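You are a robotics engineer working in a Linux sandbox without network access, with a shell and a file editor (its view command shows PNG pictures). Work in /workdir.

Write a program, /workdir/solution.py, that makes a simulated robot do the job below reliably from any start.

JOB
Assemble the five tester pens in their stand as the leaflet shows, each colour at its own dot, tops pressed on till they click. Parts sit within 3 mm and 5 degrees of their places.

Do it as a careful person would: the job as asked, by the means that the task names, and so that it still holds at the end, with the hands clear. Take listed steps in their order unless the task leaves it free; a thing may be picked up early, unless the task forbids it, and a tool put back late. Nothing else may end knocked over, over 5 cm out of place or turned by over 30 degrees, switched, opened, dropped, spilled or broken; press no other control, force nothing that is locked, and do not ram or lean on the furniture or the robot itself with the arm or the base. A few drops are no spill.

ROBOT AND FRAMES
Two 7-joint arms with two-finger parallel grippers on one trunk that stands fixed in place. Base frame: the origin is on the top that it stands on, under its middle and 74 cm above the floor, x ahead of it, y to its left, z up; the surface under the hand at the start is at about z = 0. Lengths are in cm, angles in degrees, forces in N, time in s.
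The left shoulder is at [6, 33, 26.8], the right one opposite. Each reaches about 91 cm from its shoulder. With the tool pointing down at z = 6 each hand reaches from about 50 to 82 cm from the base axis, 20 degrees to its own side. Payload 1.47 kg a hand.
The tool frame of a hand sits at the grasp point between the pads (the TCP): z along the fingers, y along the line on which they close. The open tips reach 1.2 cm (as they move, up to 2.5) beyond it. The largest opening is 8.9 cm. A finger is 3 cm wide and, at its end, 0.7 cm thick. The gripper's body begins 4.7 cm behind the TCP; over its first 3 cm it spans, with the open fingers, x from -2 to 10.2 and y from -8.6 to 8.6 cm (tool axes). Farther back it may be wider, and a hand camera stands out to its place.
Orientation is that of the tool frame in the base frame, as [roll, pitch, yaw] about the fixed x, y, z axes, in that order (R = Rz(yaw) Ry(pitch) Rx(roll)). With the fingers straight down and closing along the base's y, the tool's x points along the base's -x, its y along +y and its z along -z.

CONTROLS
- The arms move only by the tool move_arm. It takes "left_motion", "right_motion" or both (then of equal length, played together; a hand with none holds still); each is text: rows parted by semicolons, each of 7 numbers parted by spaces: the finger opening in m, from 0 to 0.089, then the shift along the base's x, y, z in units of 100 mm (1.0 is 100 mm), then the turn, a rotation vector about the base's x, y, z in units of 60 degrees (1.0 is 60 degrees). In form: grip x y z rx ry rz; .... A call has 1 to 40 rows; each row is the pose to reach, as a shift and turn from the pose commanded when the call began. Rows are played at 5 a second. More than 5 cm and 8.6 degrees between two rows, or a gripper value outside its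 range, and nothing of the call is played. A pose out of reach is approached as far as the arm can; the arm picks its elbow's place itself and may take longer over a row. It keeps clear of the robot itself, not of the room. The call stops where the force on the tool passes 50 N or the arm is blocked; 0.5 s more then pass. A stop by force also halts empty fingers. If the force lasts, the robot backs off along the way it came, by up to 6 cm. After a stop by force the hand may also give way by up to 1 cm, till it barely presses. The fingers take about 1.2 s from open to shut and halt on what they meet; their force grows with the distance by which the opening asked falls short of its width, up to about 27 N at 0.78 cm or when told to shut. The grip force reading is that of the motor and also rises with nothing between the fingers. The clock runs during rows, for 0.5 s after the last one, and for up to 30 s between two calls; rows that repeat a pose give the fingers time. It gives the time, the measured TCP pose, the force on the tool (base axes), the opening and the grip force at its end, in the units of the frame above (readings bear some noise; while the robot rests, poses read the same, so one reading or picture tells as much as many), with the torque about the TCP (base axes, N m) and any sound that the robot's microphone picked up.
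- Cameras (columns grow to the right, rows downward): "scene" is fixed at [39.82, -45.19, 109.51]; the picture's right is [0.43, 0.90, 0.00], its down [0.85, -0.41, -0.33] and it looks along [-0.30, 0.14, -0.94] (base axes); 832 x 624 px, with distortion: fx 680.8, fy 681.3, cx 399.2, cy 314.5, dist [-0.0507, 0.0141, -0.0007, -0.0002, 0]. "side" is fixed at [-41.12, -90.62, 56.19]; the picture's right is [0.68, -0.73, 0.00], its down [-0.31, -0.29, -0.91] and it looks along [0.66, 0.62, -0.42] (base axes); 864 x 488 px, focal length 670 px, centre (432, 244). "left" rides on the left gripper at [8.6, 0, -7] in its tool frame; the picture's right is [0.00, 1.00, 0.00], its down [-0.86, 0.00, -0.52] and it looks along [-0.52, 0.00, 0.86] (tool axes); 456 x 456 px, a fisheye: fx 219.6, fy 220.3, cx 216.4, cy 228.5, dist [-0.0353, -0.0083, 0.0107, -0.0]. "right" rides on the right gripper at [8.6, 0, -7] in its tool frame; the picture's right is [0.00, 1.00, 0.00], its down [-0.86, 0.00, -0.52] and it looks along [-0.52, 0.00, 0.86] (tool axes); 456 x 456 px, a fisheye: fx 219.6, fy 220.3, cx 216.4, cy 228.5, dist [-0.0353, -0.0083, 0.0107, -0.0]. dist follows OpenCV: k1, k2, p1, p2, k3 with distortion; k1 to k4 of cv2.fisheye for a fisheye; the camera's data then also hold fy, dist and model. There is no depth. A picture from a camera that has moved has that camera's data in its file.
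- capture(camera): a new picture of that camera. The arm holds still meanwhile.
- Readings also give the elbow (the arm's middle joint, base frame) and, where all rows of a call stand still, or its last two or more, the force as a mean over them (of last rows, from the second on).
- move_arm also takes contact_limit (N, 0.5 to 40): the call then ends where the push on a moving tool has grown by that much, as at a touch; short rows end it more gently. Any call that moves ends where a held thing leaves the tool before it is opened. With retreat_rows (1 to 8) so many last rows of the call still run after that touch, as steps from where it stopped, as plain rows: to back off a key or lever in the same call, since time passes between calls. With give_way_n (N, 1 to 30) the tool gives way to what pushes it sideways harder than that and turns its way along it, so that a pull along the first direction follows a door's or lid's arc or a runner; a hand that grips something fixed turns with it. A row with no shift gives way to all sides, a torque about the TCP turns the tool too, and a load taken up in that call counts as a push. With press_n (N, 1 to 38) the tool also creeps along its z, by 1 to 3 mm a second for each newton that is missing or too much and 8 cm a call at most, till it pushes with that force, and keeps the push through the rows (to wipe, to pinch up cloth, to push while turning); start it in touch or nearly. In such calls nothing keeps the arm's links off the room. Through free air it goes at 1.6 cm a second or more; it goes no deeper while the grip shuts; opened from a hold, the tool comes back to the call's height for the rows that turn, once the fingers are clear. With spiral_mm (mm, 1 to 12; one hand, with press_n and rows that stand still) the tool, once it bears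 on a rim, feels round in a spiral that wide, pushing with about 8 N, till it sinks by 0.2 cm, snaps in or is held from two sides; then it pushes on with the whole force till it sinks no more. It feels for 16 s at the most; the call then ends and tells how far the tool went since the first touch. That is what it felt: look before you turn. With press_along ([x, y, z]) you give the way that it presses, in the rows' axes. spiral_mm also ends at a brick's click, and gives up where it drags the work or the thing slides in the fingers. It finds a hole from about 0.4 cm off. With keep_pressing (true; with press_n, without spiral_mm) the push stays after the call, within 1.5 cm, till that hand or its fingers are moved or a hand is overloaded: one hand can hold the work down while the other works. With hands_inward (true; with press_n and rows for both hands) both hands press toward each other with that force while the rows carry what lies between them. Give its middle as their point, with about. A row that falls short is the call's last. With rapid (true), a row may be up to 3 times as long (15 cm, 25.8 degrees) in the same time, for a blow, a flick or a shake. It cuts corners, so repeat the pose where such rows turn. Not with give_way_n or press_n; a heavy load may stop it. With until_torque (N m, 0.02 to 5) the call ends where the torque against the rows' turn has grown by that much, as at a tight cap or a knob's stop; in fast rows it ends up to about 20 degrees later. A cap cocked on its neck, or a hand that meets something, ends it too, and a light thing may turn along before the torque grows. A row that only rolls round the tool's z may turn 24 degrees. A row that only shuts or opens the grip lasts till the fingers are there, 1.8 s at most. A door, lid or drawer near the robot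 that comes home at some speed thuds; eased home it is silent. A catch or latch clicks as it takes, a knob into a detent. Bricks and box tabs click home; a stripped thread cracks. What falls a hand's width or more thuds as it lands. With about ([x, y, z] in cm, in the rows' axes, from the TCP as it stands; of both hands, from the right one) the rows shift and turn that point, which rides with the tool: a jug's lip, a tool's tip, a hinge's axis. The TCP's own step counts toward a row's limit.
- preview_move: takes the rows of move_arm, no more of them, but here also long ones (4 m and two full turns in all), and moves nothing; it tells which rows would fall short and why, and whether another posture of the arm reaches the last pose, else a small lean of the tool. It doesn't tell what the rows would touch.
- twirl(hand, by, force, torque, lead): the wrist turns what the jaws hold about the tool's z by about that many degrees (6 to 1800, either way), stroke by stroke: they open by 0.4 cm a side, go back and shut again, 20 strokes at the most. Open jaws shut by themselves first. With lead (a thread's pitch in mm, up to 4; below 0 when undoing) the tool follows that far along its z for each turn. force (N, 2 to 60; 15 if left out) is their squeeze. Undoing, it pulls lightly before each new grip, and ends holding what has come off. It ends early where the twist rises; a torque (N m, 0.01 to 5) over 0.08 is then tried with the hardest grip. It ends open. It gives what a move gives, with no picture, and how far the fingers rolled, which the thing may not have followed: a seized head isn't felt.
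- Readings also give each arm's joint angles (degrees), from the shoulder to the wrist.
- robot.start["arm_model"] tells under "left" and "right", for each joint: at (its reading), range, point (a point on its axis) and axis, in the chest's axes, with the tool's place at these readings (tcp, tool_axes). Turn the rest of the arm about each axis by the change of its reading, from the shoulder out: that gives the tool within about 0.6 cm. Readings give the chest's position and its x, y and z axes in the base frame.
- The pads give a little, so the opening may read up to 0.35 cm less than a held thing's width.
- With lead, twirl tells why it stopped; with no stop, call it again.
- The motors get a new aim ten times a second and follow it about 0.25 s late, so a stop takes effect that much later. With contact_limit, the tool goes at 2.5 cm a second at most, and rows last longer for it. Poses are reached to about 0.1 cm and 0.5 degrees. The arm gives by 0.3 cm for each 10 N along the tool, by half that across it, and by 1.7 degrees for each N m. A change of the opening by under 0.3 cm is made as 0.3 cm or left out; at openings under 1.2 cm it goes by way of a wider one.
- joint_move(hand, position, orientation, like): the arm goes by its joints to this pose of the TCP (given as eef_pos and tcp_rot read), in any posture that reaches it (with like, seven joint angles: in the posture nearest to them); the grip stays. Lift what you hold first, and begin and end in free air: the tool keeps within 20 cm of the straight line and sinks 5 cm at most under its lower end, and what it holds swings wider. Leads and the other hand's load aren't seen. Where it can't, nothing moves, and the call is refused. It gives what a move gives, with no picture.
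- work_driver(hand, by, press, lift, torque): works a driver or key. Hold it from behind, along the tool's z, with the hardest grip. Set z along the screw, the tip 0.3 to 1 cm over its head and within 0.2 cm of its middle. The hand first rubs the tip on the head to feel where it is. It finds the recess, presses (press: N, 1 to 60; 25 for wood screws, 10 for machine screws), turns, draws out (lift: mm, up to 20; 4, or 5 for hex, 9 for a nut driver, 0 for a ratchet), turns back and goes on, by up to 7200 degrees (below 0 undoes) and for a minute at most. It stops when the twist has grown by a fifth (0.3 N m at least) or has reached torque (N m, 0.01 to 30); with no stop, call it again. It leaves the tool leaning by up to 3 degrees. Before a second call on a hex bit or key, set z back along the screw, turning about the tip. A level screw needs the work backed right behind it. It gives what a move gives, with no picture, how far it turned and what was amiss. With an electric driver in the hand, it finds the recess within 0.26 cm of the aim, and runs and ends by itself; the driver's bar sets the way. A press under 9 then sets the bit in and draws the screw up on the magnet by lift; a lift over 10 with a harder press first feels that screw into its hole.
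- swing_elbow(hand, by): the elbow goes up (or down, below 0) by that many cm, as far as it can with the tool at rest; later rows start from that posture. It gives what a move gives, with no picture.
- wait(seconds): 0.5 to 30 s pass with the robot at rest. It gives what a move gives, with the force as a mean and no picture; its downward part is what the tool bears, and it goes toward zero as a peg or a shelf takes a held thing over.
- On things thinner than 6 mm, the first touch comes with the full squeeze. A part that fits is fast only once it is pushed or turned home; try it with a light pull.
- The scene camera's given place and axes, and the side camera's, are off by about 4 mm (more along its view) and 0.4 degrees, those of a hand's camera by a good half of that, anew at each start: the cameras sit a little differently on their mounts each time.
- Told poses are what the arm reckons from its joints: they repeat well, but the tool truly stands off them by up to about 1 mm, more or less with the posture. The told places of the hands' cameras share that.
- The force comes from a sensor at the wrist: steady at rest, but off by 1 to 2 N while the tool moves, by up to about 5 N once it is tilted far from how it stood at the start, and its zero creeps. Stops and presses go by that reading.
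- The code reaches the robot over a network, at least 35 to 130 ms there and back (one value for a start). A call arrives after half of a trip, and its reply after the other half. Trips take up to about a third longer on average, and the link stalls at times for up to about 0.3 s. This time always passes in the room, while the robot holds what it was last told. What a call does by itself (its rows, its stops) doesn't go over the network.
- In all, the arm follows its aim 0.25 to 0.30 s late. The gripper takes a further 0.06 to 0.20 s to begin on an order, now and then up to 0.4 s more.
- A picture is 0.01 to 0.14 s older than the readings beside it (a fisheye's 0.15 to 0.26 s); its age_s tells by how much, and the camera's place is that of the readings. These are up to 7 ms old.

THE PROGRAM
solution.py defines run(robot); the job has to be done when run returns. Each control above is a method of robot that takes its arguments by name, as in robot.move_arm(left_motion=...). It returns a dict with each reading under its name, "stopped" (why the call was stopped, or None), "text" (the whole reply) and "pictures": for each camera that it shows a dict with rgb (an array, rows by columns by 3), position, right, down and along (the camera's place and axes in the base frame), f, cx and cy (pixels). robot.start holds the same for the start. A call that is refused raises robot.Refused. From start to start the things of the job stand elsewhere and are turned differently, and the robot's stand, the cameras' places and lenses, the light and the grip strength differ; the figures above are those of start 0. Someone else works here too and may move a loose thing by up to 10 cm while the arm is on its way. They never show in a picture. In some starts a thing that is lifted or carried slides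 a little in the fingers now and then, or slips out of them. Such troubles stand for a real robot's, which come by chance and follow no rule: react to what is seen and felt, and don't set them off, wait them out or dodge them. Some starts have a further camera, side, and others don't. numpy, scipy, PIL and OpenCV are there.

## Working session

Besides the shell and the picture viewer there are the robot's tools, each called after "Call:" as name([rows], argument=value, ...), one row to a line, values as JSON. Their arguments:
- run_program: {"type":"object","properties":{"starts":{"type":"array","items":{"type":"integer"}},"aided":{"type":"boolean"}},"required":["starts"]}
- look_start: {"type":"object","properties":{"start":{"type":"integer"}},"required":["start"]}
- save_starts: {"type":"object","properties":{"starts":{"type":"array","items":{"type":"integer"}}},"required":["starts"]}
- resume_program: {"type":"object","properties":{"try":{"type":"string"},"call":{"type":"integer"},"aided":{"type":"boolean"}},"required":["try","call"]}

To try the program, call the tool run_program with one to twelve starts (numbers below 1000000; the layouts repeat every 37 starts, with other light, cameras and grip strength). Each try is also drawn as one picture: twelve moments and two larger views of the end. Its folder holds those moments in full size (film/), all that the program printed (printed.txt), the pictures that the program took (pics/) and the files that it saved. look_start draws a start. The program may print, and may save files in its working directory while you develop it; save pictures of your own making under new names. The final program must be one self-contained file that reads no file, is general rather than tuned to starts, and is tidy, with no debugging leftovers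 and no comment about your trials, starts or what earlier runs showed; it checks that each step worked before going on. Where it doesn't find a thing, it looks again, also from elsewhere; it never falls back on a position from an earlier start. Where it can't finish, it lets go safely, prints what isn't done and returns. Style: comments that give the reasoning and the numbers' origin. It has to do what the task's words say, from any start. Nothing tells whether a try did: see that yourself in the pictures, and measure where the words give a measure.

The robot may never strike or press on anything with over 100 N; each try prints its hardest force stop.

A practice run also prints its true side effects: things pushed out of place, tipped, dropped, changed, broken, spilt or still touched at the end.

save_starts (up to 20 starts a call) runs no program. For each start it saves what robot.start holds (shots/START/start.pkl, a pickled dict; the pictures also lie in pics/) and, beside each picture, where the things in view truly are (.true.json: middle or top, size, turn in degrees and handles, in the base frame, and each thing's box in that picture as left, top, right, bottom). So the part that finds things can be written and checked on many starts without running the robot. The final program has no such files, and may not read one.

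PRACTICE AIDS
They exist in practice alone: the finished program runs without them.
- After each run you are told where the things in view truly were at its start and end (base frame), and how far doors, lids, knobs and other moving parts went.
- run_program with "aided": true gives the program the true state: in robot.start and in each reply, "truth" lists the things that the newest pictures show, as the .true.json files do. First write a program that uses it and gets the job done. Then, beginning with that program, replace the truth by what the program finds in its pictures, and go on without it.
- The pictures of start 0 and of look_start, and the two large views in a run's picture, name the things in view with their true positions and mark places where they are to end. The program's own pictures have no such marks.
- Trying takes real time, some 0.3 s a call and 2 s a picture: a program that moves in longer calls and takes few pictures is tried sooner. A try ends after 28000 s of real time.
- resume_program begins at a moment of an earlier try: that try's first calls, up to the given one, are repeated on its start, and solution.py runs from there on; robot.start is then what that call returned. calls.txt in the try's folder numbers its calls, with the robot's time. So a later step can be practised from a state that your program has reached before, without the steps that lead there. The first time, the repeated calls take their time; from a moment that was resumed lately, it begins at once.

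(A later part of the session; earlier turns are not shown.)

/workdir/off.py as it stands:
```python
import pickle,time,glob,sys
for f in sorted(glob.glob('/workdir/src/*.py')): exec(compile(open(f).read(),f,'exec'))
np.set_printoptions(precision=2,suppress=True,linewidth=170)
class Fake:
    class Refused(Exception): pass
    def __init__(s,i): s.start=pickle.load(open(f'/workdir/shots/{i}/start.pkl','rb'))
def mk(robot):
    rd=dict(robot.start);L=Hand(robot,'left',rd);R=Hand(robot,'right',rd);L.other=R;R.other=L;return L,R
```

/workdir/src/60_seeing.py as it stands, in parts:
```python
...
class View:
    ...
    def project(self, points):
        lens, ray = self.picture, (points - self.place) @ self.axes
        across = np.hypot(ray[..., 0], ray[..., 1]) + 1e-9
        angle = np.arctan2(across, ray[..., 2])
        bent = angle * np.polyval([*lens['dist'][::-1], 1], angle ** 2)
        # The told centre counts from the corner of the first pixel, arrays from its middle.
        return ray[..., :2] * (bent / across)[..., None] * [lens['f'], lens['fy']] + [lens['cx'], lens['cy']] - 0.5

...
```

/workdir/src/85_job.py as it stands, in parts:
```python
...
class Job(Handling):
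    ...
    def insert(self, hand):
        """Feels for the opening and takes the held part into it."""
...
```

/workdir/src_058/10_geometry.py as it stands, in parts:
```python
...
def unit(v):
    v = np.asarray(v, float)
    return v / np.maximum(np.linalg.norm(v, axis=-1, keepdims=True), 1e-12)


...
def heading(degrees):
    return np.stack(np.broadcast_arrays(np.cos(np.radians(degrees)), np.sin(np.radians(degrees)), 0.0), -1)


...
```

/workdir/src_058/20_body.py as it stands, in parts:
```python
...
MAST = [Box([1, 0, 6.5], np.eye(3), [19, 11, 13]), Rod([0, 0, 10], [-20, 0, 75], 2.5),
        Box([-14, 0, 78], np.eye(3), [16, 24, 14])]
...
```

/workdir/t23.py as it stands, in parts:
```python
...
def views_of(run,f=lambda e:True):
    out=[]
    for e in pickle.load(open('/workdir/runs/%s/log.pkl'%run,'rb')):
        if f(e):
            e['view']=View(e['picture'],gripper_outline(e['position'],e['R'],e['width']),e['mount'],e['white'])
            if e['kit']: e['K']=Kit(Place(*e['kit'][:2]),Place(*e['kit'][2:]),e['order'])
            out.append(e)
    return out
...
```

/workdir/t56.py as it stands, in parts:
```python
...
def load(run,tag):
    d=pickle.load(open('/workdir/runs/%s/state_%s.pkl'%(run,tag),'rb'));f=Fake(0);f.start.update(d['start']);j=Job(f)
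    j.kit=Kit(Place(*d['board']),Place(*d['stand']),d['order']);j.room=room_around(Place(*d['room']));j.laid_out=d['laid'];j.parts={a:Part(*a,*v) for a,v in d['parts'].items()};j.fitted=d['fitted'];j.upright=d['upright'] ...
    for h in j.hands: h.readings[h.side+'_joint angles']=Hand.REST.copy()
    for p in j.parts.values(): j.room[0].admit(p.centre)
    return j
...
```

```bash
cd /workdir; cat src/85_job.py src/90_run.py; cat dbg.py
```

```text
# ---------------------------------------------------------------- the job

# Where to feel next for an opening that was missed, in steps along the pads (x) and across them (y). The pads centre
# a part across themselves, so most of the doubt lies along them.
PROBES = ((0, 0), (1, 0), (-1, 0), (0.5, 0.85), (-0.5, -0.85), (-0.5, 0.85), (0.5, -0.85), (2, 0), (-2, 0),
          (1.5, 0.85), (-1.5, -0.85), (-1.5, 0.85), (1.5, -0.85), (0, 1.7), (0, -1.7), (3, 0), (-3, 0))
PROBE_STEP = {'barrel': 0.5, 'refill': 0.4, 'top': 0.28}
# Where the fingertips close on a pen without and with its top: the height over the stand, and its width there.
# That is 0.9 cm down from the edge; any deeper, the thick part of a finger would meet a leaning neighbour.
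UPPER_END = {'barrel': (6.5, 1.16), 'top': (8.5, 1.3)}
# A part counts as proud from about half the height by which it can stick: a barrel 2.4 cm, a top 0.8 cm.
PROUD = {'barrel': 1.2, 'top': 0.45}
# A part is given up after so many failed steps, or after so many looks that found it sitting wrong.
PATIENCE, CHECKS = 8, 5


class Job(Handling):
    def __init__(self, robot):
        super().__init__(robot)
        self.clicked, self.confirmed, self.checks = set(), set(), collections.Counter()

    def feel(self, hand, rim, depth, step):
        """Lowers the held part from over the rim. Gives how deep its tip got and whether it touched anything."""
        hand.aim(hand.held.tip, rim + 0.6 * UP)
        reply = hand.shift(-(depth + 0.6) * UP, step=step, contact_limit=2.5)
        self.check_grip(hand)
        return rim[2] - hand.load.tip[2], bool(reply['stopped'])

    def press(self, hand, key, forces):
        """Presses down with rising force until the part clicks home. A top takes about 14 N."""
        for force in forces:
            if 'snap' not in hand.heard:
                hand.shift(np.zeros(3), rest=8, press_n=force, press_along=[0, 0, -1])
        if 'snap' in hand.heard:
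            self.clicked.add(key)
        # This takes the load off the arm, which has also given way sideways under it.
        hand.shift(0.6 * UP)

    def insert(self, hand):
        """Feels for the opening and takes the held part into it."""
        kind, colour = key = hand.held.key
        across = unit(hand.R[:, 1] * [1, 1, 0])
        steps = PROBE_STEP[kind] * np.array([np.cross(UP, across), across])
        for probe in PROBES:
            rim = self.kit.hole(colour) + RIM[kind] * UP + probe @ steps
            if kind == 'barrel':
                if self.feel(hand, rim, DEPTH[kind], 0.4)[0] > 0.9:
                    return
            elif kind == 'refill':
                # Beside the barrel the refill would come down on the stand, 7.4 cm below the rim.
                if self.feel(hand, rim, DEPTH[kind], 0.4)[0] > 8:
                    return
            else:
                depth, touched = self.feel(hand, rim, DEPTH[kind] + 0.6, 0.1)
                if touched and depth > 0.35:
                    self.press(hand, key, (15, 19))
                    # A top that slides between the pads is pushed home later. One that bears the force without
                    # a click is askew, or beside a leaning barrel with its shoulder on the rim.
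                    if key in self.clicked or rim[2] - hand.load.tip[2] > depth + 0.2:
                        return
                    break
            hand.shift((rim[2] + 0.6 - hand.load.tip[2]) * UP, step=1.5)
        self.upright.discard(colour)
        raise Trouble('the %s found no way in' % hand.held.name)

    def carry(self, hand, width):
        """Brings the held part over its place, and gives the tool's pose for it at full depth."""
        return self.visit(easiest(self.fittings(hand, hand.held, width)), 'stand with the ' + hand.held.name)[1]

    def fit(self, key, bound):
        kind, colour = key
        option = self.plan(self.parts[key], square_holds(self.parts[key]), self.on_to_stand, bound)
        if not option:
            return False
        hand, width = option.hand, option.hold.width
        self.take(option)
        goal = self.carry(hand, width)
        if not self.unmoved(self.stand_in(hand.look())):
            self.find_stand_again([hand])
            goal = self.carry(hand, width)
        hand.reach(goal.position + (DEPTH[kind] + 0.6) * UP, goal.R, contact_limit=6)
        self.insert(hand)
        if kind == 'barrel':
            # Its shoulder catches on the hole's edge while it is gripped; it slides home between loosened pads.
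            hand.set_opening(width + 0.3)
        self.let_go(hand, self.kit.fitted(*key), width + 0.8, 7)
        self.fitted.add(key)
        self.unsure.discard(key)
        if kind == 'refill':
            # It hardly shows through the barrel; the depth that it was felt to reach has to do.
            self.confirmed.add(key)
        elif kind == 'top' and key not in self.clicked:
            self.confirm(key)
        return True

    def confirm(self, key):
        """Looks whether all fitted parts of this one's kind sit right. One that stands proud or hasn't clicked is
        pushed home. A pen is stood straight if its top seems off by half of the 0.3 cm allowed; a little more is
        put down to the camera each time that this has been done. Little shows of a barrel in its hole, so where
        the pictures don't tell, the fingers feel for it."""
        keys = [other for other in PARTS if other[0] == key[0] and other in self.fitted]
        self.checks.update(set(keys) - self.confirmed)
        views, top = self.pen_views(), key[0] == 'top'
        if len(views) < 2:
            self.find_stand_again()
            raise Trouble('the pens do not show plainly')
        self.confirmed.difference_update(keys)
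        for key, offset in [(key, self.off_seat(key, views)) for key in keys]:
            proud = offset is not None and (offset[2] > PROUD[key[0]] or top and key not in self.clicked)
            askew = offset is None or top and (proud or np.hypot(*offset[:2]) > 0.11 + 0.04 * self.checks[key])
            if proud:
                self.push_home(key)
            if askew:
                self.straighten(key)
            if not (askew if top else proud):
                self.confirmed.add(key)
        return True

    def from_above(self, colour, height, sides, opening):
        """Brings a hand over a pen, for its fingertips to come straight down to that height over the stand."""
        position = self.kit.hole(colour) + (height + finger_reach(opening)) * UP
        holds = [Hold(None, position, tool_axes(-UP, side), opening, opening, 0) for side in sides]
        return self.visit(easiest(self.options(self.hands, holds, 5, self.obstacles(*pen(colour)))), colour + ' pen')

    def push_home(self, key):
        """Presses a part into its seat with the shut fingertips, for when it stuck or slid between the pads."""
        kind, colour = key
        hand, hold = self.from_above(colour, SEAT[kind] + SHAPES[kind][-1][1] + 2.5, heading(np.arange(4) * 90), 0)
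        hand.heard = ''
        self.lower(hand, hold)
        if hand.shift(-2.8 * UP, step=0.2, contact_limit=2.5)['stopped']:
            self.press(hand, key, (16, 22) if kind == 'top' else (5,))
        hand.shift(5 * UP)

    def straighten(self, key):
        """A barrel may lean by 5 degrees in its hole, 0.8 cm at the rim, and is too clear to see which way.
        Closing the fingers on its rim or its top, across the row and then along it, stands it up."""
        kind, colour = key
        height, width = UPPER_END[kind]
        for side in self.kit.stand.axes.T[1::-1]:
            hand, hold = self.from_above(colour, height, (side, -side), width + 2.1)
            self.lower(hand, hold, short=0.55)
            hand.set_opening(width - 0.4)
            found = hand.width > width - 0.25
            hand.set_opening(width + 1)
            hand.shift(5 * UP)
            if not found:
                if not self.find_stand_again():
                    for record in (self.fitted, self.confirmed, self.clicked):
                        record.discard(key)
                    del self.parts[key]
                    self.last_seen.pop(key, None)
                raise Trouble('the fingers missed the %s %s' % key[::-1])
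        self.upright.add(colour)
        return True

    def recover(self):
        """Gets the hands clear and empty. What a hand holds goes back where it was or else to a free spot; for a top
        that lay, perhaps propped on something, the free spot is better."""
        for hand in self.hands:
            if hand.position[2] < 20:
                hand.shift(min(20 - hand.position[2], HOVER) * UP, contact_limit=8)
            lay = hand.held and hand.held.kind == 'top' and not self.taken.part.upright
            for release in ((self.lay_down, self.put_back) if lay else (self.put_back, self.lay_down)) * 2:
                try:
                    self.check_grip(hand)
                    if hand.held:
                        release(hand)
                except Trouble as trouble:
                    print('Setback:', trouble)

    def pending(self):
        """The parts to fit, or else to check, next: all barrels, then all refills, then all tops, as the leaflet
        has it. The row is filled from its right end, where the barrels' holds leave the least choice."""
        colours = self.kit.order[::-1]
        for kind in SHAPES:
            keys = [(kind, colour) for colour in colours]
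            unchecked = self.fitted - self.confirmed if kind in UPPER_END else ()
            todo = ([key for key in keys if key not in self.fitted and self.setbacks[key] < PATIENCE]
                    or [key for key in keys if key in unchecked and self.checks[key] < CHECKS])
            if todo:
                return sorted(todo, key=lambda key: int(self.setbacks[key]))
            colours = [key[1] for key in keys if key in self.fitted]
        return []

    def steps(self, todo):
        """What could be done next, in order of preference. Parts that can be taken as they lie go first, which
        makes room for the rest."""
        if todo[0] in self.fitted:
            yield self.confirm, todo[0]
        if self.doubtful:
            yield lambda key: self.review() or True, todo[0]
        for key in sorted(todo[::-1], key=lambda key: int(self.setbacks[key])):
            if key[0] != 'barrel' and key[1] not in self.upright:
                yield lambda key: self.straighten(('barrel', key[1])), key
        for key in todo:
            if key in self.unsure or key not in self.parts:
                yield lambda key: self.inspect(key) or True, key
        sure_fit, any_fit, sure_move, any_move = (functools.partial(step, bound=bound)
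                                                  for step in (self.fit, self.move_out) for bound in (9, 30))
        pad_sweep, edge_sweep = (functools.partial(self.sweep, poses=poses) for poses in (pad_pushes, edge_pushes))
        near, far = (functools.partial(self.slide_board, within=cm, pushes=n) for cm, n in ((15, 1), (24, 3)))
        # Tops lie about at the start, and other parts after a mishap; only these stand to gain from being moved first.
        # Each part makes its pen taller, so it waits while another one lies at the foot of that pen.
        awkward = [key for key in todo if key not in self.laid_out
                   and (key[0] == 'top' or self.setbacks[key] >= 1 and not self.parts[key].upright)]
        ready = [key for key in todo if set(todo).intersection(self.loose_near(self.kit.hole(key[1]), 7)) <= {key}]
        for step, keys in ((any_fit, [key for key in ready if key not in awkward]), (sure_fit, ready),
                           (sure_move, awkward), (near, awkward), (pad_sweep, awkward), (any_fit, ready),
                           (any_move, awkward), (edge_sweep, awkward), (far, awkward),
                           (any_fit, todo), (any_move, todo), (far, todo)):
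            yield from ((step, key) for key in keys)

    def advance(self, todo):
        for step, key in self.steps(todo):
            self.aimed, self.prospects = [], {}
            try:
                if step(key):
                    self.setbacks[key] += 0.25 * (key not in self.fitted and bool(self.aimed))
                    return
            except Trouble as trouble:
                print('Setback:', trouble)
                self.setbacks[key] += 1
                self.shunned += self.aimed
                self.unsure.add(key)
                self.laid_out.discard(key)
                self.recover()
                return
        self.setbacks.update(todo * 2)
        self.unsure.update(todo)

    def work(self):
        for _ in range(3):
            try:
                self.survey()
            except Trouble as trouble:
                print('Setback:', trouble)
            else:
                while self.pending():
                    self.advance(self.pending())
                return

    def leave(self):
        """Opens the fingers low over the table if a part could not be set down, and draws both arms back."""
        for hand in self.hands:
            if hand.held:
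                hand.shift(-min(hand.position[2], 24) * UP, step=0.7, contact_limit=2.5)
                self.let_go(hand, hand.load, hand.width + 1, HOVER)
            if not hand.parked:
                hand.travel(Hand.REST, self.obstacles())
def run(robot):
    job = Job(robot)
    for stage in (job.work, job.leave):
        try:
            stage()
        except Exception as trouble:  # Whatever went wrong, the hands still have to let go and draw back.
            print('Stopped:', trouble)
    missing = ['%s %s' % key[::-1] for key in PARTS if key not in job.confirmed]
    print('Not known to sit right: ' + ', '.join(missing) if missing else 'All five pens are assembled.')
import pickle,time,traceback,inspect
np.set_printoptions(precision=2,suppress=True,linewidth=170)
class Spy:
    def __init__(s,r): s.r=r; s.start=r.start; s.Refused=r.Refused; s.log=[]; s.n=0; s.truth={}; s.v=False; s.last=None; s.all=[]
    def __getattr__(s,name):
        def f(**k):
            s.n+=1
            try: L=getattr(s.r,name)(**k)
            except s.r.Refused as e:
                h=[h for h in JOB.hands if h.side==k.get('hand')]
                s.all.append('#%d REFUSED %s %s'%(s.n,np.round(k.get('like',0)),e));print('  #%d'%s.n,'REFUSED',k.get('hand'),'' if h else str(e)[:150]);raise
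            if name=='capture': s.truth={t['name'].replace('pen ','').replace('bare ',''):t for t in L.get('truth',[])}
            elif name!='wait':
                h=k.get('hand') or ('left' if 'left_motion' in k else 'right')
                ex=[l for l in L['text'].split('\n') if not l.startswith(('left_','right_','chest','time','head','left joints','right joints'))]
                s.last=' '.join(map(str,['  #%d'%s.n,name[:4],h[0],L[h+'_eef_pos'],'F',L[h+'_force'],'w',L[h+'_width'],[e[:110] for e in ex]]))
                s.all.append(s.last+' '+inspect.stack()[2].function+' '+inspect.stack()[3].function+' '+str(L[h+'_joint angles']))
                if name=='joint_move' and np.abs(np.array(L[h+'_joint angles'])-k['like']).max()>25: print('  #%d other posture'%s.n,np.round(k['like']),np.round(L[h+'_joint angles']))
                if s.v or [l for l in ex if l!='heard: snap' and 'changed by as much' not in l]: print(s.last)
            return L
        return f
def wrap(cls,name,after=None,before=None):
    old=getattr(cls,name)
    def f(self,*a,**k):
        if before: before(self,*a,**k)
        r=old(self,*a,**k)
        if after: after(self,r,*a,**k)
        return r
    setattr(cls,name,f)
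def off(part):
    t=SPY.truth.get(part.name)
    return '?' if t is None else '%s tilt %d'%(np.array(t['centre'])-part.centre,t['tilt'])
def on_look(hand,view):
    tag=inspect.stack()[2].function
    SPY.log.append(dict(n=SPY.n,tag=tag,side=hand.side,picture=view.picture,position=hand.position,R=hand.R,width=hand.width,mount=hand.mount,white=hand.white,truth=SPY.truth,held=hand.held and (hand.held.key,hand.held.tip,hand.held.axis),
       parts={k:(p.tip,p.axis) for k,p in JOB.parts.items()},cur=CUR[0],order=JOB.kit and JOB.kit.order,kit=JOB.kit and (JOB.kit.board.origin.copy(),JOB.kit.board.yaw,JOB.kit.stand.origin.copy(),JOB.kit.stand.yaw)))
    if hand.held:
        t=SPY.truth.get(hand.held.name)
        if t:
            e=(np.array(t['centre'])-hand.load.centre)@hand.R
            if np.linalg.norm(e)>.33 or abs(t['tilt']-np.degrees(np.arccos(abs(hand.load.axis[2]))))>3 and abs(t['tilt']-90)>6: print('  #%d'%SPY.n,'HELD off',hand.held.name,e,'tilt',t['tilt'])
    for k in JOB.fitted:
        p=JOB.parts[k];t=SPY.truth.get(p.name)
        if t and k[0]=='top' and not JOB.doubtful:
            bad=t['tilt']>1 or np.linalg.norm(np.array(t['centre'])-p.centre)>.33
            if bad!=(k in BAD): BAD.symmetric_difference_update([k]);print('  #%d'%SPY.n,'LEANS' if bad else 'straight',p.name,off(p))
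CUR=[None];BAD=set();BEFORE={}
def on_take(job,o,**k):
    p=o.hold.part;CUR[0]=p.key;t=SPY.truth.get(p.name)
    if p.kind!='barrel' and not p.upright and (p.kind!='top' or o.effort>9 or t and np.linalg.norm(t['centre']-p.centre)>.3): print('#%d'%SPY.n,'take',*p.key,o.hand.side[0],np.array(o.hold.style),'c%.1f/%.0f'%(o.hold.cost,o.effort),'op %.1f'%o.hold.opening,off(p))
def on_glance(j,r,hand,p):
    t=SPY.truth.get(p.name)
    if r is None or t and np.linalg.norm(t['centre']-r.centre)>.3: print('  #%d GLANCE'%SPY.n,p.name,r and r.centre-p.centre,off(r or p))
def on_update(j,r,views,keys,*_):
    for k in keys:
        a,b=BEFORE.get(k),j.parts.get(k)
        if a and b is None: print('  #%d LOST'%SPY.n,*k)
        elif a and len(BEFORE)>5 and SPY.truth.get(b.name) and np.linalg.norm(SPY.truth[b.name]['centre']-b.centre)>.35: print('  #%d WRONG'%SPY.n,*k,off(b))
def on_off(j,r,k,views):
    t=SPY.truth.get('%s %s'%k[::-1]);tr=t and np.array(t['centre'])-j.kit.fitted(*k).centre
    if (r is None or abs(r[2])>.3 or np.linalg.norm(r[:2])>.15) if k[0]=='top' else (r is not None and r[2]>.8 or len(views)<3): print('  #%d seat'%SPY.n,*k,len(views),r,'true',tr)
def on_advance(j,todo):
    dump(j,todo[0][0])
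    if todo[0][0]=='top' or sum(j.setbacks.values())>=1: dump(j,str(SPY.n))
def hooks():
    wrap(Hand,'look',on_look);wrap(Job,'take',before=on_take);wrap(Job,'glance',on_glance)
    wrap(Job,'feel',lambda j,r,*a:FEEL.append('%.2f%s'%(r[0],'*' if r[1] else '')))
    wrap(Job,'insert',lambda j,r,*a:len(FEEL)>1 and print('  #%d feel'%SPY.n,CUR[0],*FEEL),lambda *a:FEEL.clear())
    wrap(Job,'press',lambda j,r,h,k,*a:k in j.clicked or print('  #%d NO SNAP'%SPY.n,CUR[0],*FEEL))
    wrap(Job,'survey',lambda j,r:len(j.parts)<15 and print('#%d'%SPY.n,'survey misses',[k for k in PARTS if k not in j.parts]))
    #wrap(Job,'find_stand_again',lambda j,r,*a:j.doubtful and print('  STAND',j.kit.stand.origin,'%.1f'%j.kit.stand.yaw,'board',j.kit.board.origin,'%.1f'%j.kit.board.yaw))
    wrap(Job,'off_seat',on_off)
    wrap(Job,'straighten',before=lambda j,k:k[0]=='top' and print('  #%d straighten'%SPY.n,*k))
    for n in ('search','push_home'): wrap(Job,n,before=lambda j,k,n=n:print('  #%d'%SPY.n,n,*k))
    wrap(Job,'update',on_update,lambda j,*a:(BEFORE.clear(),BEFORE.update(j.parts)))
    wrap(Job,'advance',before=on_advance)
    wrap(Job,'inspect_height',lambda j,r,k:(j.parts[k] is not BEFORE.get('h')) and print('  #%d PROPPED'%SPY.n,*k,BEFORE['h'].centre,j.parts[k].centre,off(j.parts[k])),lambda j,k:BEFORE.update(h=j.parts[k]))
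    wrap(Job,'push',lambda j,r,o,way,f:print('#%d'%SPY.n,'push',o.hand.side[0],np.array(o.hold.style),way[:2],'f',f,'c%.1f'%o.cost,'gone %.1f'%r))
    wrap(Job,'recover',before=lambda j:print(SPY.last[:90]))
    wrap(Job,'review',lambda j,r:print('  #%d review'%SPY.n,'stand',j.kit.stand.origin,'%.1f'%j.kit.stand.yaw,'board',j.kit.board.origin,'%.1f'%j.kit.board.yaw))
DUMPED=set()
def dump(j,tag):
    if tag in DUMPED: return
    DUMPED.add(tag)
    k=j.kit
    pickle.dump(dict(n=SPY.n,laid=j.laid_out,room=(j.room[0].zones[2].centre+39.7*j.room[0].zones[2].axes[:,0],bearing(j.room[0].zones[2].axes[:,0])),board=(k.board.origin,k.board.yaw),stand=(k.stand.origin,k.stand.yaw),order=k.order,parts={a:(p.tip,p.axis) for a,p in j.parts.items()},fitted=j.fitted,confirmed=j.confirmed,clicked=j.clicked,upright=j.upright,unsure=j.unsure,slid=j.slides,home=j.board_home,sob=(j.stand_on_board.origin,j.stand_on_board.yaw),doubtful=j.doubtful,last_seen=j.last_seen,
      hands=[(h.mount,h.white,h.opening) for h in j.hands],start={a:SPY.start[a] for a in ('arm_model','chest position')}),open('state_%s.pkl'%tag,'wb'))
def restore(robot,path):
    global SPY,JOB
    d=pickle.load(open(path,'rb'));SPY=Spy(robot);SPY.n=d['n'];SPY.start=dict(robot.start,**d['start']);hooks();j=JOB=Job(SPY)
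    j.kit=Kit(Place(*d['board']),Place(*d['stand']),d['order']);j.room=room_around(Place(*d.get('room',d['board'])));j.laid_out=d.get('laid',set());j.parts={a:Part(*a,*v) for a,v in d['parts'].items()};j.fitted=d['fitted'];j.upright=d['upright'];j.confirmed=d.get('confirmed',{k for k in j.fitted if k[0]!='top'});j.clicked=d.get('clicked',set(j.fitted));j.unsure=d.get('unsure',set(j.parts)-j.fitted);j.slides=int(d.get('slid',0));j.board_home=d.get('home',d['board'][0]);j.stand_on_board=Place(*d.get('sob',d['stand']));j.doubtful=d.get('doubtful',False);j.last_seen=d.get('last_seen',{})
    for h,(m,w,o) in zip(j.hands,d['hands']): h.mount,h.white,h.opening=m,w,o
    for p in j.parts.values(): j.room[0].admit(p.centre)
    return j
def finish(f):
    try: f()
    except Exception: print(traceback.format_exc()[-900:])
    try: JOB.leave()
    except Exception: print(traceback.format_exc()[-500:])
    print('END missing',[k for k in PARTS if k not in JOB.confirmed],'n',SPY.n,'cpu %d'%time.process_time())
    pickle.dump(SPY.log,open('log.pkl','wb'));open('all.txt','w').write('\n'.join(SPY.all))
FEEL=[]
def run(robot):
    global SPY,JOB
    SPY=Spy(robot);hooks();JOB=Job(SPY)
    finish(JOB.work)
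```

```bash
cd /workdir; ls runs/062_start374 runs/062_start374/film; cat t70.py; cat t77.py; cat t56.py; sed -n '370,385p' runs/062_start374/all.txt | cut -c1-220
```

```text
runs/062_start374:
all.txt
calls.txt
film
film.png
log.pkl
pics
printed.txt
solution.py
state_228.pkl
state_242.pkl
state_264.pkl
state_283.pkl
state_304.pkl
state_324.pkl
state_353.pkl
state_357.pkl
state_360.pkl
state_363.pkl
state_377.pkl
state_394.pkl
state_422.pkl
state_447.pkl
state_452.pkl
state_468.pkl
state_472.pkl
state_495.pkl
state_512.pkl
state_516.pkl
state_543.pkl
state_556.pkl
state_568.pkl
state_581.pkl
state_barrel.pkl
state_refill.pkl
state_top.pkl

runs/062_start374/film:
00_0s.png
01_37s.png
02_71s.png
03_133s.png
04_187s.png
05_259s.png
06_359s.png
07_496s.png
08_645s.png
09_795s.png
10_931s.png
11_1062s.png
from t56 import *
import sys
for tag in sys.argv[2:]:
    j=load(sys.argv[1],tag)
    keys=[k for k in j.parts if k[0]=='top' and k not in j.fitted]
    print(tag,'board',j.kit.board.origin,'%.1f'%j.kit.board.yaw,j.laid_out)
    for k in keys:
        p=j.parts[k];print(' ',k,p.centre,'%.0f'%bearing(p.axis))
        solids=j.around(p,p.key)
        for name,hs in (('square',square_holds(p)),('loose',loose_holds(p))):
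            cl=clear_holds(hs,solids)
            print('   ',name,len(hs),len(cl),'best cost %.1f'%(cl[0].cost if cl else 99),[(hd.side,sum(len(j.options([hd],g[:24],HOVER,solids)) for g in by_style(cl))) for hd in j.hands])
from t56 import *
j=load(sys.argv[1],sys.argv[2]);key=('top',sys.argv[3]);p=j.parts[key];print(p.centre-j.kit.stand.origin,bearing(p.axis))
solids=j.around(p,p.key)
for name,hs in (('square',square_holds(p)),('loose',loose_holds(p))):
    cl=clear_holds(hs,solids);print(name,len(cl),[(h.style,round(h.cost,1)) for h in cl[:3]])
for d in heading(np.arange(8)*45):
    point=p.centre-d*(max(p.radius,*p.outline()@-d)+GOOD_GAP)
    for L in (6,3):
        way=d*(L+.4)
        hs=clear_holds(pad_pushes(point,way,.55)+edge_pushes(point,way,.55),j.around(p));n1=len(hs)
        hs=clear_holds(hs,j.around(p,p.key),np.outer((.33,.67,1),way))
        os_=j.options(j.hands,[g[0] for g in by_style(hs)],HOVER,j.around(p),way)
        print('  ',d[:2].round(1),L,n1,len(hs),len(os_),{o.hold.style for o in os_})
from off import *
def load(run,tag):
    d=pickle.load(open('/workdir/runs/%s/state_%s.pkl'%(run,tag),'rb'));f=Fake(0);f.start.update(d['start']);j=Job(f)
    j.kit=Kit(Place(*d['board']),Place(*d['stand']),d['order']);j.room=room_around(Place(*d['room']));j.laid_out=d['laid'];j.parts={a:Part(*a,*v) for a,v in d['parts'].items()};j.fitted=d['fitted'];j.upright=d['upright'];j.board_home=d['home']
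    for h in j.hands: h.readings[h.side+'_joint angles']=Hand.REST.copy()
    for p in j.parts.values(): j.room[0].admit(p.centre)
    return j
if __name__=='__main__':
    j=load('049_start142',656);p=j.parts['top','blue'];print(p.centre,p.axis,j.kit.stand.origin)
    solids=j.around(p,p.key)
    for g in by_style(square_holds(p)):
        h=g[0];cl=clear_holds([h],solids)
        st=standing_holds(h.held,j.kit.hole('blue')+6.6*UP,h.width);so=j.obstacles(p.key,*j.fitted.intersection(pen('blue')));c2=clear_holds(st,so)
        print(h.style,len(cl),len(c2),[(hd.side,len(j.options([hd],cl,HOVER,solids)),len(j.fittings(hd,h.held,h.width))) for hd in j.hands])
  #494 move l [29.54, 0.36, 14.93] F [-0.6, -1.1, 0.4] w 2.16 [] set_opening let_go [49.6, 10.0, 33.7, 134.0, -62.6, 80.1, -34.8]
  #495 move l [29.51, 0.41, 21.89] F [-0.6, -1.2, 0.3] w 2.16 [] let_go fit [48.7, -0.5, 34.5, 132.8, -56.7, 81.5, -45.6]
  #496 move l [29.5, 0.42, 21.88] F [-0.6, -1.0, 0.3] w 4.36 [] set_opening visit [48.7, -0.5, 34.5, 132.9, -56.7, 81.6, -45.5]
  #497 join l [23.83, -22.67, 11.4] F [-0.8, -1.0, 0.0] w 4.36 [] <genexpr> travel [37.9, 36.2, 42.3, 96.3, -27.8, 58.5, -90.5]
  #500 move l [24.0, -22.74, 5.48] F [-0.9, -1.0, 0.2] w 4.36 [] reach lower [39.9, 41.5, 38.8, 97.9, -31.9, 52.0, -87.7]
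  #501 move l [24.01, -22.75, 5.51] F [-0.9, -0.8, 0.3] w 4.36 [] aim lower [39.9, 41.5, 38.8, 97.9, -31.9, 52.0, -87.7]
  #502 move l [23.91, -22.78, 5.39] F [-0.8, -0.6, 0.3] w 4.36 [] aim lower [40.0, 41.6, 38.8, 98.0, -32.0, 51.9, -87.6]
  #503 move l [23.95, -22.8, 3.46] F [-1.0, -0.8, 0.1] w 4.36 [] lower take [40.8, 43.6, 37.5, 98.0, -33.3, 50.0, -86.8]
  #504 move l [23.95, -22.8, 3.46] F [-0.7, -0.8, 0.5] w 3.6 [] set_opening take [40.9, 43.5, 37.5, 98.0, -33.3, 50.0, -86.4]
  #505 move l [23.94, -22.71, 11.5] F [-1.0, -0.9, -0.2] w 3.6 [] take f [38.0, 36.1, 42.2, 96.2, -27.7, 58.5, -89.7]
  #506 join l [21.48, -19.71, 11.61] F [-0.8, -0.7, 0.1] w 3.6 [] <genexpr> travel [38.2, 28.1, 40.3, 106.1, -22.3, 54.0, -66.3]
  #507 join l [18.26, -11.47, 10.53] F [-1.0, -0.9, 0.1] w 3.6 [] <genexpr> travel [39.5, 10.5, 35.5, 128.3, -8.7, 43.5, -13.6]
  #508 move l [18.15, -11.43, 7.54] F [-0.9, -0.8, 0.1] w 3.6 [] reach set_down [40.8, 14.6, 34.1, 129.5, -12.7, 39.2, -10.7]
  #509 move l [18.26, -11.51, 7.55] F [-0.9, -0.9, 0.1] w 3.6 [] aim set_down [40.8, 14.7, 34.0, 129.3, -12.8, 39.2, -10.8]
  #510 move l [18.2, -11.52, 2.55] F [-0.9, -1.0, 0.5] w 3.6 ['stopped in row 18 (left hand): the force on the tool changed by as much as was asked; the commanded pose now l'] set_down lay_down [44.0, 22.0, 29.8, 129.8, 
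  #511 move l [18.2, -11.52, 2.54] F [-0.8, -0.9, 0.0] w 4.57 [] set_opening let_go [44.0, 22.0, 29.8, 129.8, -20.0, 32.5, -5.6]
```

```bash
cd /workdir; export OMP_NUM_THREADS=1; python t70.py 062_start374 581; python t77.py 062_start374 581 orange; cat off.py | head -30; cat t23.py
```

```text
581 board [31.79  5.5   0.92] -0.0 {('top', 'green'), ('top', 'blue')}
  ('top', 'orange') [11.49  1.74  0.67] 156
    square 10 9 best cost 0.3 [('left', 0), ('right', 0)]
    loose 16332 16071 best cost 0.3 [('left', 0), ('right', 0)]
[-19.37  -3.81  -5.26] 156.20268888417098
square 9 [((30, 2.5, 1), np.float64(0.3)), ((30, 2.5, -1), np.float64(0.3)), ((38, 2.3, 1), np.float64(0.5))]
loose 16071 [((np.int64(5), np.float64(0.1)), np.float64(0.3)), ((np.int64(5), np.float64(0.1)), np.float64(0.3)), ((np.int64(5), np.float64(0.1)), np.float64(0.3))]
   [1. 0.] 6 1106 837 0 set()
   [1. 0.] 3 1106 1106 0 set()
   [0.7 0.7] 6 1096 945 0 set()
   [0.7 0.7] 3 1096 1091 0 set()
   [0. 1.] 6 1093 1092 0 set()
   [0. 1.] 3 1093 1092 0 set()
   [-0.7  0.7] 6 1106 1106 0 set()
   [-0.7  0.7] 3 1106 1106 0 set()
   [-1.  0.] 6 1106 1106 0 set()
   [-1.  0.] 3 1106 1106 0 set()
   [-0.7 -0.7] 6 1106 1106 0 set()
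   [-0.7 -0.7] 3 1106 1106 0 set()
   [-0. -1.] 6 1092 1092 0 set()
   [-0. -1.] 3 1092 1092 0 set()
   [ 0.7 -0.7] 6 1099 1012 0 set()
   [ 0.7 -0.7] 3 1099 1096 0 set()
import pickle,time,glob,sys
for f in sorted(glob.glob('/workdir/src/*.py')): exec(compile(open(f).read(),f,'exec'))
np.set_printoptions(precision=2,suppress=True,linewidth=170)
class Fake:
    class Refused(Exception): pass
    def __init__(s,i): s.start=pickle.load(open(f'/workdir/shots/{i}/start.pkl','rb'))
def mk(robot):
    rd=dict(robot.start);L=Hand(robot,'left',rd);R=Hand(robot,'right',rd);L.other=R;R.other=L;return L,R
from t14 import *
def views_of(run,f=lambda e:True):
    out=[]
    for e in pickle.load(open('/workdir/runs/%s/log.pkl'%run,'rb')):
        if f(e):
            e['view']=View(e['picture'],gripper_outline(e['position'],e['R'],e['width']),e['mount'],e['white'])
            if e['kit']: e['K']=Kit(Place(*e['kit'][:2]),Place(*e['kit'][2:]),e['order'])
            out.append(e)
    return out
def draw(e,S=2,crop=None):
    v=e['view'];im=cv2.resize(np.ascontiguousarray(e['picture']['rgb'][...,::-1]),None,fx=S,fy=S,interpolation=cv2.INTER_CUBIC)
    for b in e['K'].wood+[e['K'].holder,e['K'].plate]:
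        c=np.array([(1,1),(1,-1),(-1,-1),(-1,1),(1,1)])
        P=np.concatenate([b.centre+np.linspace(np.append(a,1)*b.half,np.append(d,1)*b.half,30)@b.axes.T for a,d in zip(c,c[1:])])
        for p in ((v.project(P[v.sees(P)])+.5)*S).astype(int): cv2.circle(im,p.tolist(),1,(255,0,255),-1)
    for k,(t,a) in e['parts'].items():
        P=Part(*k,t,a);P=P.at(np.array([0,P.length]))
        if v.sees(P).any() and k[0]=='top':
            p=((v.project(P)+.5)*S).astype(int);cv2.line(im,p[0].tolist(),p[1].tolist(),(255,255,0),1);cv2.circle(im,p[1].tolist(),3,(255,255,0),1)
    cv2.putText(im,'%d %s'%(e['n'],e['tag']),(4,16),0,.6,(0,255,255))
    return im
if __name__=='__main__':
    ns=[int(a) for a in sys.argv[2:]]
    cv2.imwrite('v/a.png',np.hstack([draw(e) for e in views_of(sys.argv[1],lambda e:e['n'] in ns)]))
```

View /workdir/runs/062_start374/film/11_1062s.png

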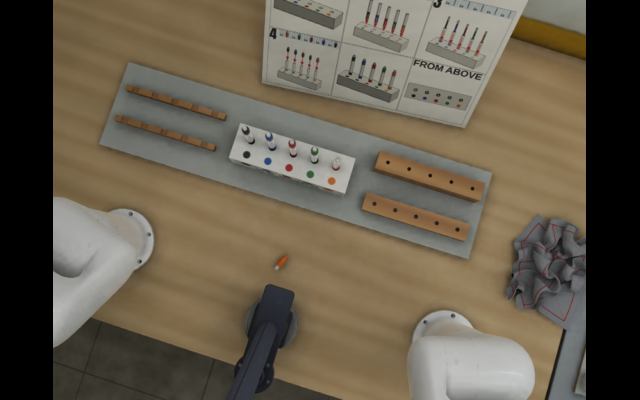

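```bash
cd /workdir; export OMP_NUM_THREADS=1; python - <<'E'
import pickle,numpy as np
np.set_printoptions(precision=1,suppress=True)
for e in pickle.load(open('runs/062_start374/log.pkl','rb')):
    if e['n']>375: print(e['n'],e['tag'],e['side'],np.array(e['picture']['position']),np.array(e['picture']['along']))
E
```

```text
376 fit left [40.1 -1.  29.2] [-0.5 -0.1 -0.9]
379 look_at left [23.4  5.7 30.9] [ 0.1 -0.1 -1. ]
382 look_at left [21.6  4.2 26.1] [-0.1 -0.2 -1. ]
387 look_at left [11.6  1.8 18.7] [ 0.2  0.1 -1. ]
390 look_at left [15.1 10.  18.6] [ 0.  -0.5 -0.9]
394 look_at left [14.9 -6.4 18.6] [ 0.   0.5 -0.9]
399 glance left [ 23.4 -30.1  18.6] [ 0.5 -0.  -0.9]
409 fit left [23.1  8.3 12.2] [ 0.8 -0.3  0.5]
413 look_at left [23.4  5.6 31. ] [ 0.4  0.2 -0.9]
428 glance left [ 27.5 -29.   20.7] [-0.   0.5 -0.9]
436 fit left [37.3  7.5 29.3] [-0.3  0.4 -0.9]
440 look_at left [23.4  5.6 30.9] [ 0.1 -0.1 -1. ]
452 look_at left [ 24.9 -22.6  19.6] [-0.2  0.2 -1. ]
456 glance left [ 28.7 -18.1  17.1] [-0.2  0.6 -0.8]
472 look_at left [28.9 48.  18.7] [ 0.2 -0.2 -1. ]
476 glance left [27.8 51.2 21.4] [ 0. -0. -1.]
486 fit left [20.2 -3.8 16.9] [0.9 0.4 0. ]
499 glance left [ 15.4 -22.6  18.5] [ 0.5 -0.  -0.9]
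516 look_at left [ 18.3 -10.5  18.8] [ 0.2 -0.1 -1. ]
520 glance left [ 15.1 -10.5  21.4] [ 0.  0. -1.]
530 fit left [20.1  4.7 16.9] [0.9 0.4 0. ]
534 look_at left [23.5  5.7 31. ] [ 0.4  0.2 -0.9]
547 look_at left [11.6  1.8 18.7] [ 0.2  0.  -1. ]
552 look_at left [15.1 10.  18.6] [ 0.  -0.6 -0.8]
556 look_at left [15.  -6.5 18.6] [ 0.1  0.4 -0.9]
559 look_at left [11.6  1.8 18.7] [ 0.2  0.  -1. ]
563 look_at left [15.1 10.  18.7] [ 0.  -0.5 -0.8]
568 look_at left [15.  -6.4 18.6] [ 0.1  0.4 -0.9]
573 look_at left [11.6  1.7 18.7] [ 0.2  0.  -1. ]
576 look_at left [15.2 10.  18.6] [ 0.  -0.5 -0.9]
581 look_at left [15.  -6.4 18.6] [ 0.1  0.4 -0.9]
585 look_at left [18.9  5.5 28.2] [ 0.7 -0.2 -0.7]
588 look_at left [27.2 14.  29.8] [ 0.3 -0.5 -0.8]
591 look_at left [27.1 -2.8 29.8] [ 0.3  0.5 -0.8]
```

View /workdir/start0/pics/000_side.png

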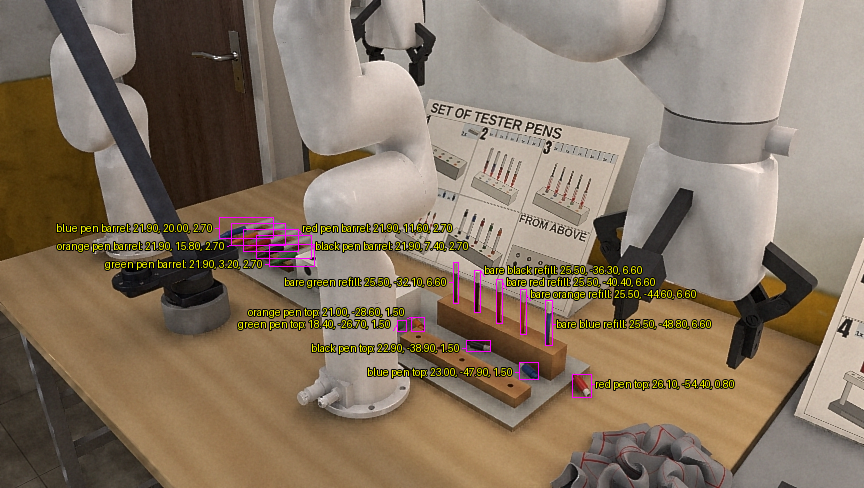

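```bash
cd /workdir; export OMP_NUM_THREADS=1; cat > t90.py <<'E'
from t23 import *
def edges(b):
    out=[]
    for k in range(3):
        for s in itertools.product((-1,1),repeat=2):
            P=np.insert(np.tile(s,(40,1)).astype(float),k,np.linspace(-1,1,40),1)*b.half
            out.append(b.centre+P@b.axes.T)
    return np.vstack(out)
def ring(c,r): return np.array(c)+r*heading(np.arange(0,360,5))
if __name__=='__main__':
    ims=[]
    for e in views_of('062_start374',lambda e:e['n'] in (382,387,390,394)):
        v=e['view'];S=2;im=cv2.resize(np.ascontiguousarray(e['picture']['rgb'][...,::-1]),None,fx=S,fy=S,interpolation=cv2.INTER_CUBIC)
        im=(255*(im/255.)**.6).astype(np.uint8)
        P=edges(MAST[0]);P=P[unit(P-v.place)@v.axes[:,2]>.3]
        for p in ((v.project(P)+.5)*S).astype(int): cv2.circle(im,p.tolist(),1,(255,0,255),-1)
        ims.append(im)
    cv2.imwrite('v/a.png',np.vstack([np.hstack(ims[:2]),np.hstack(ims[2:])]))
E
python t90.py
```

```text
(no output)
```

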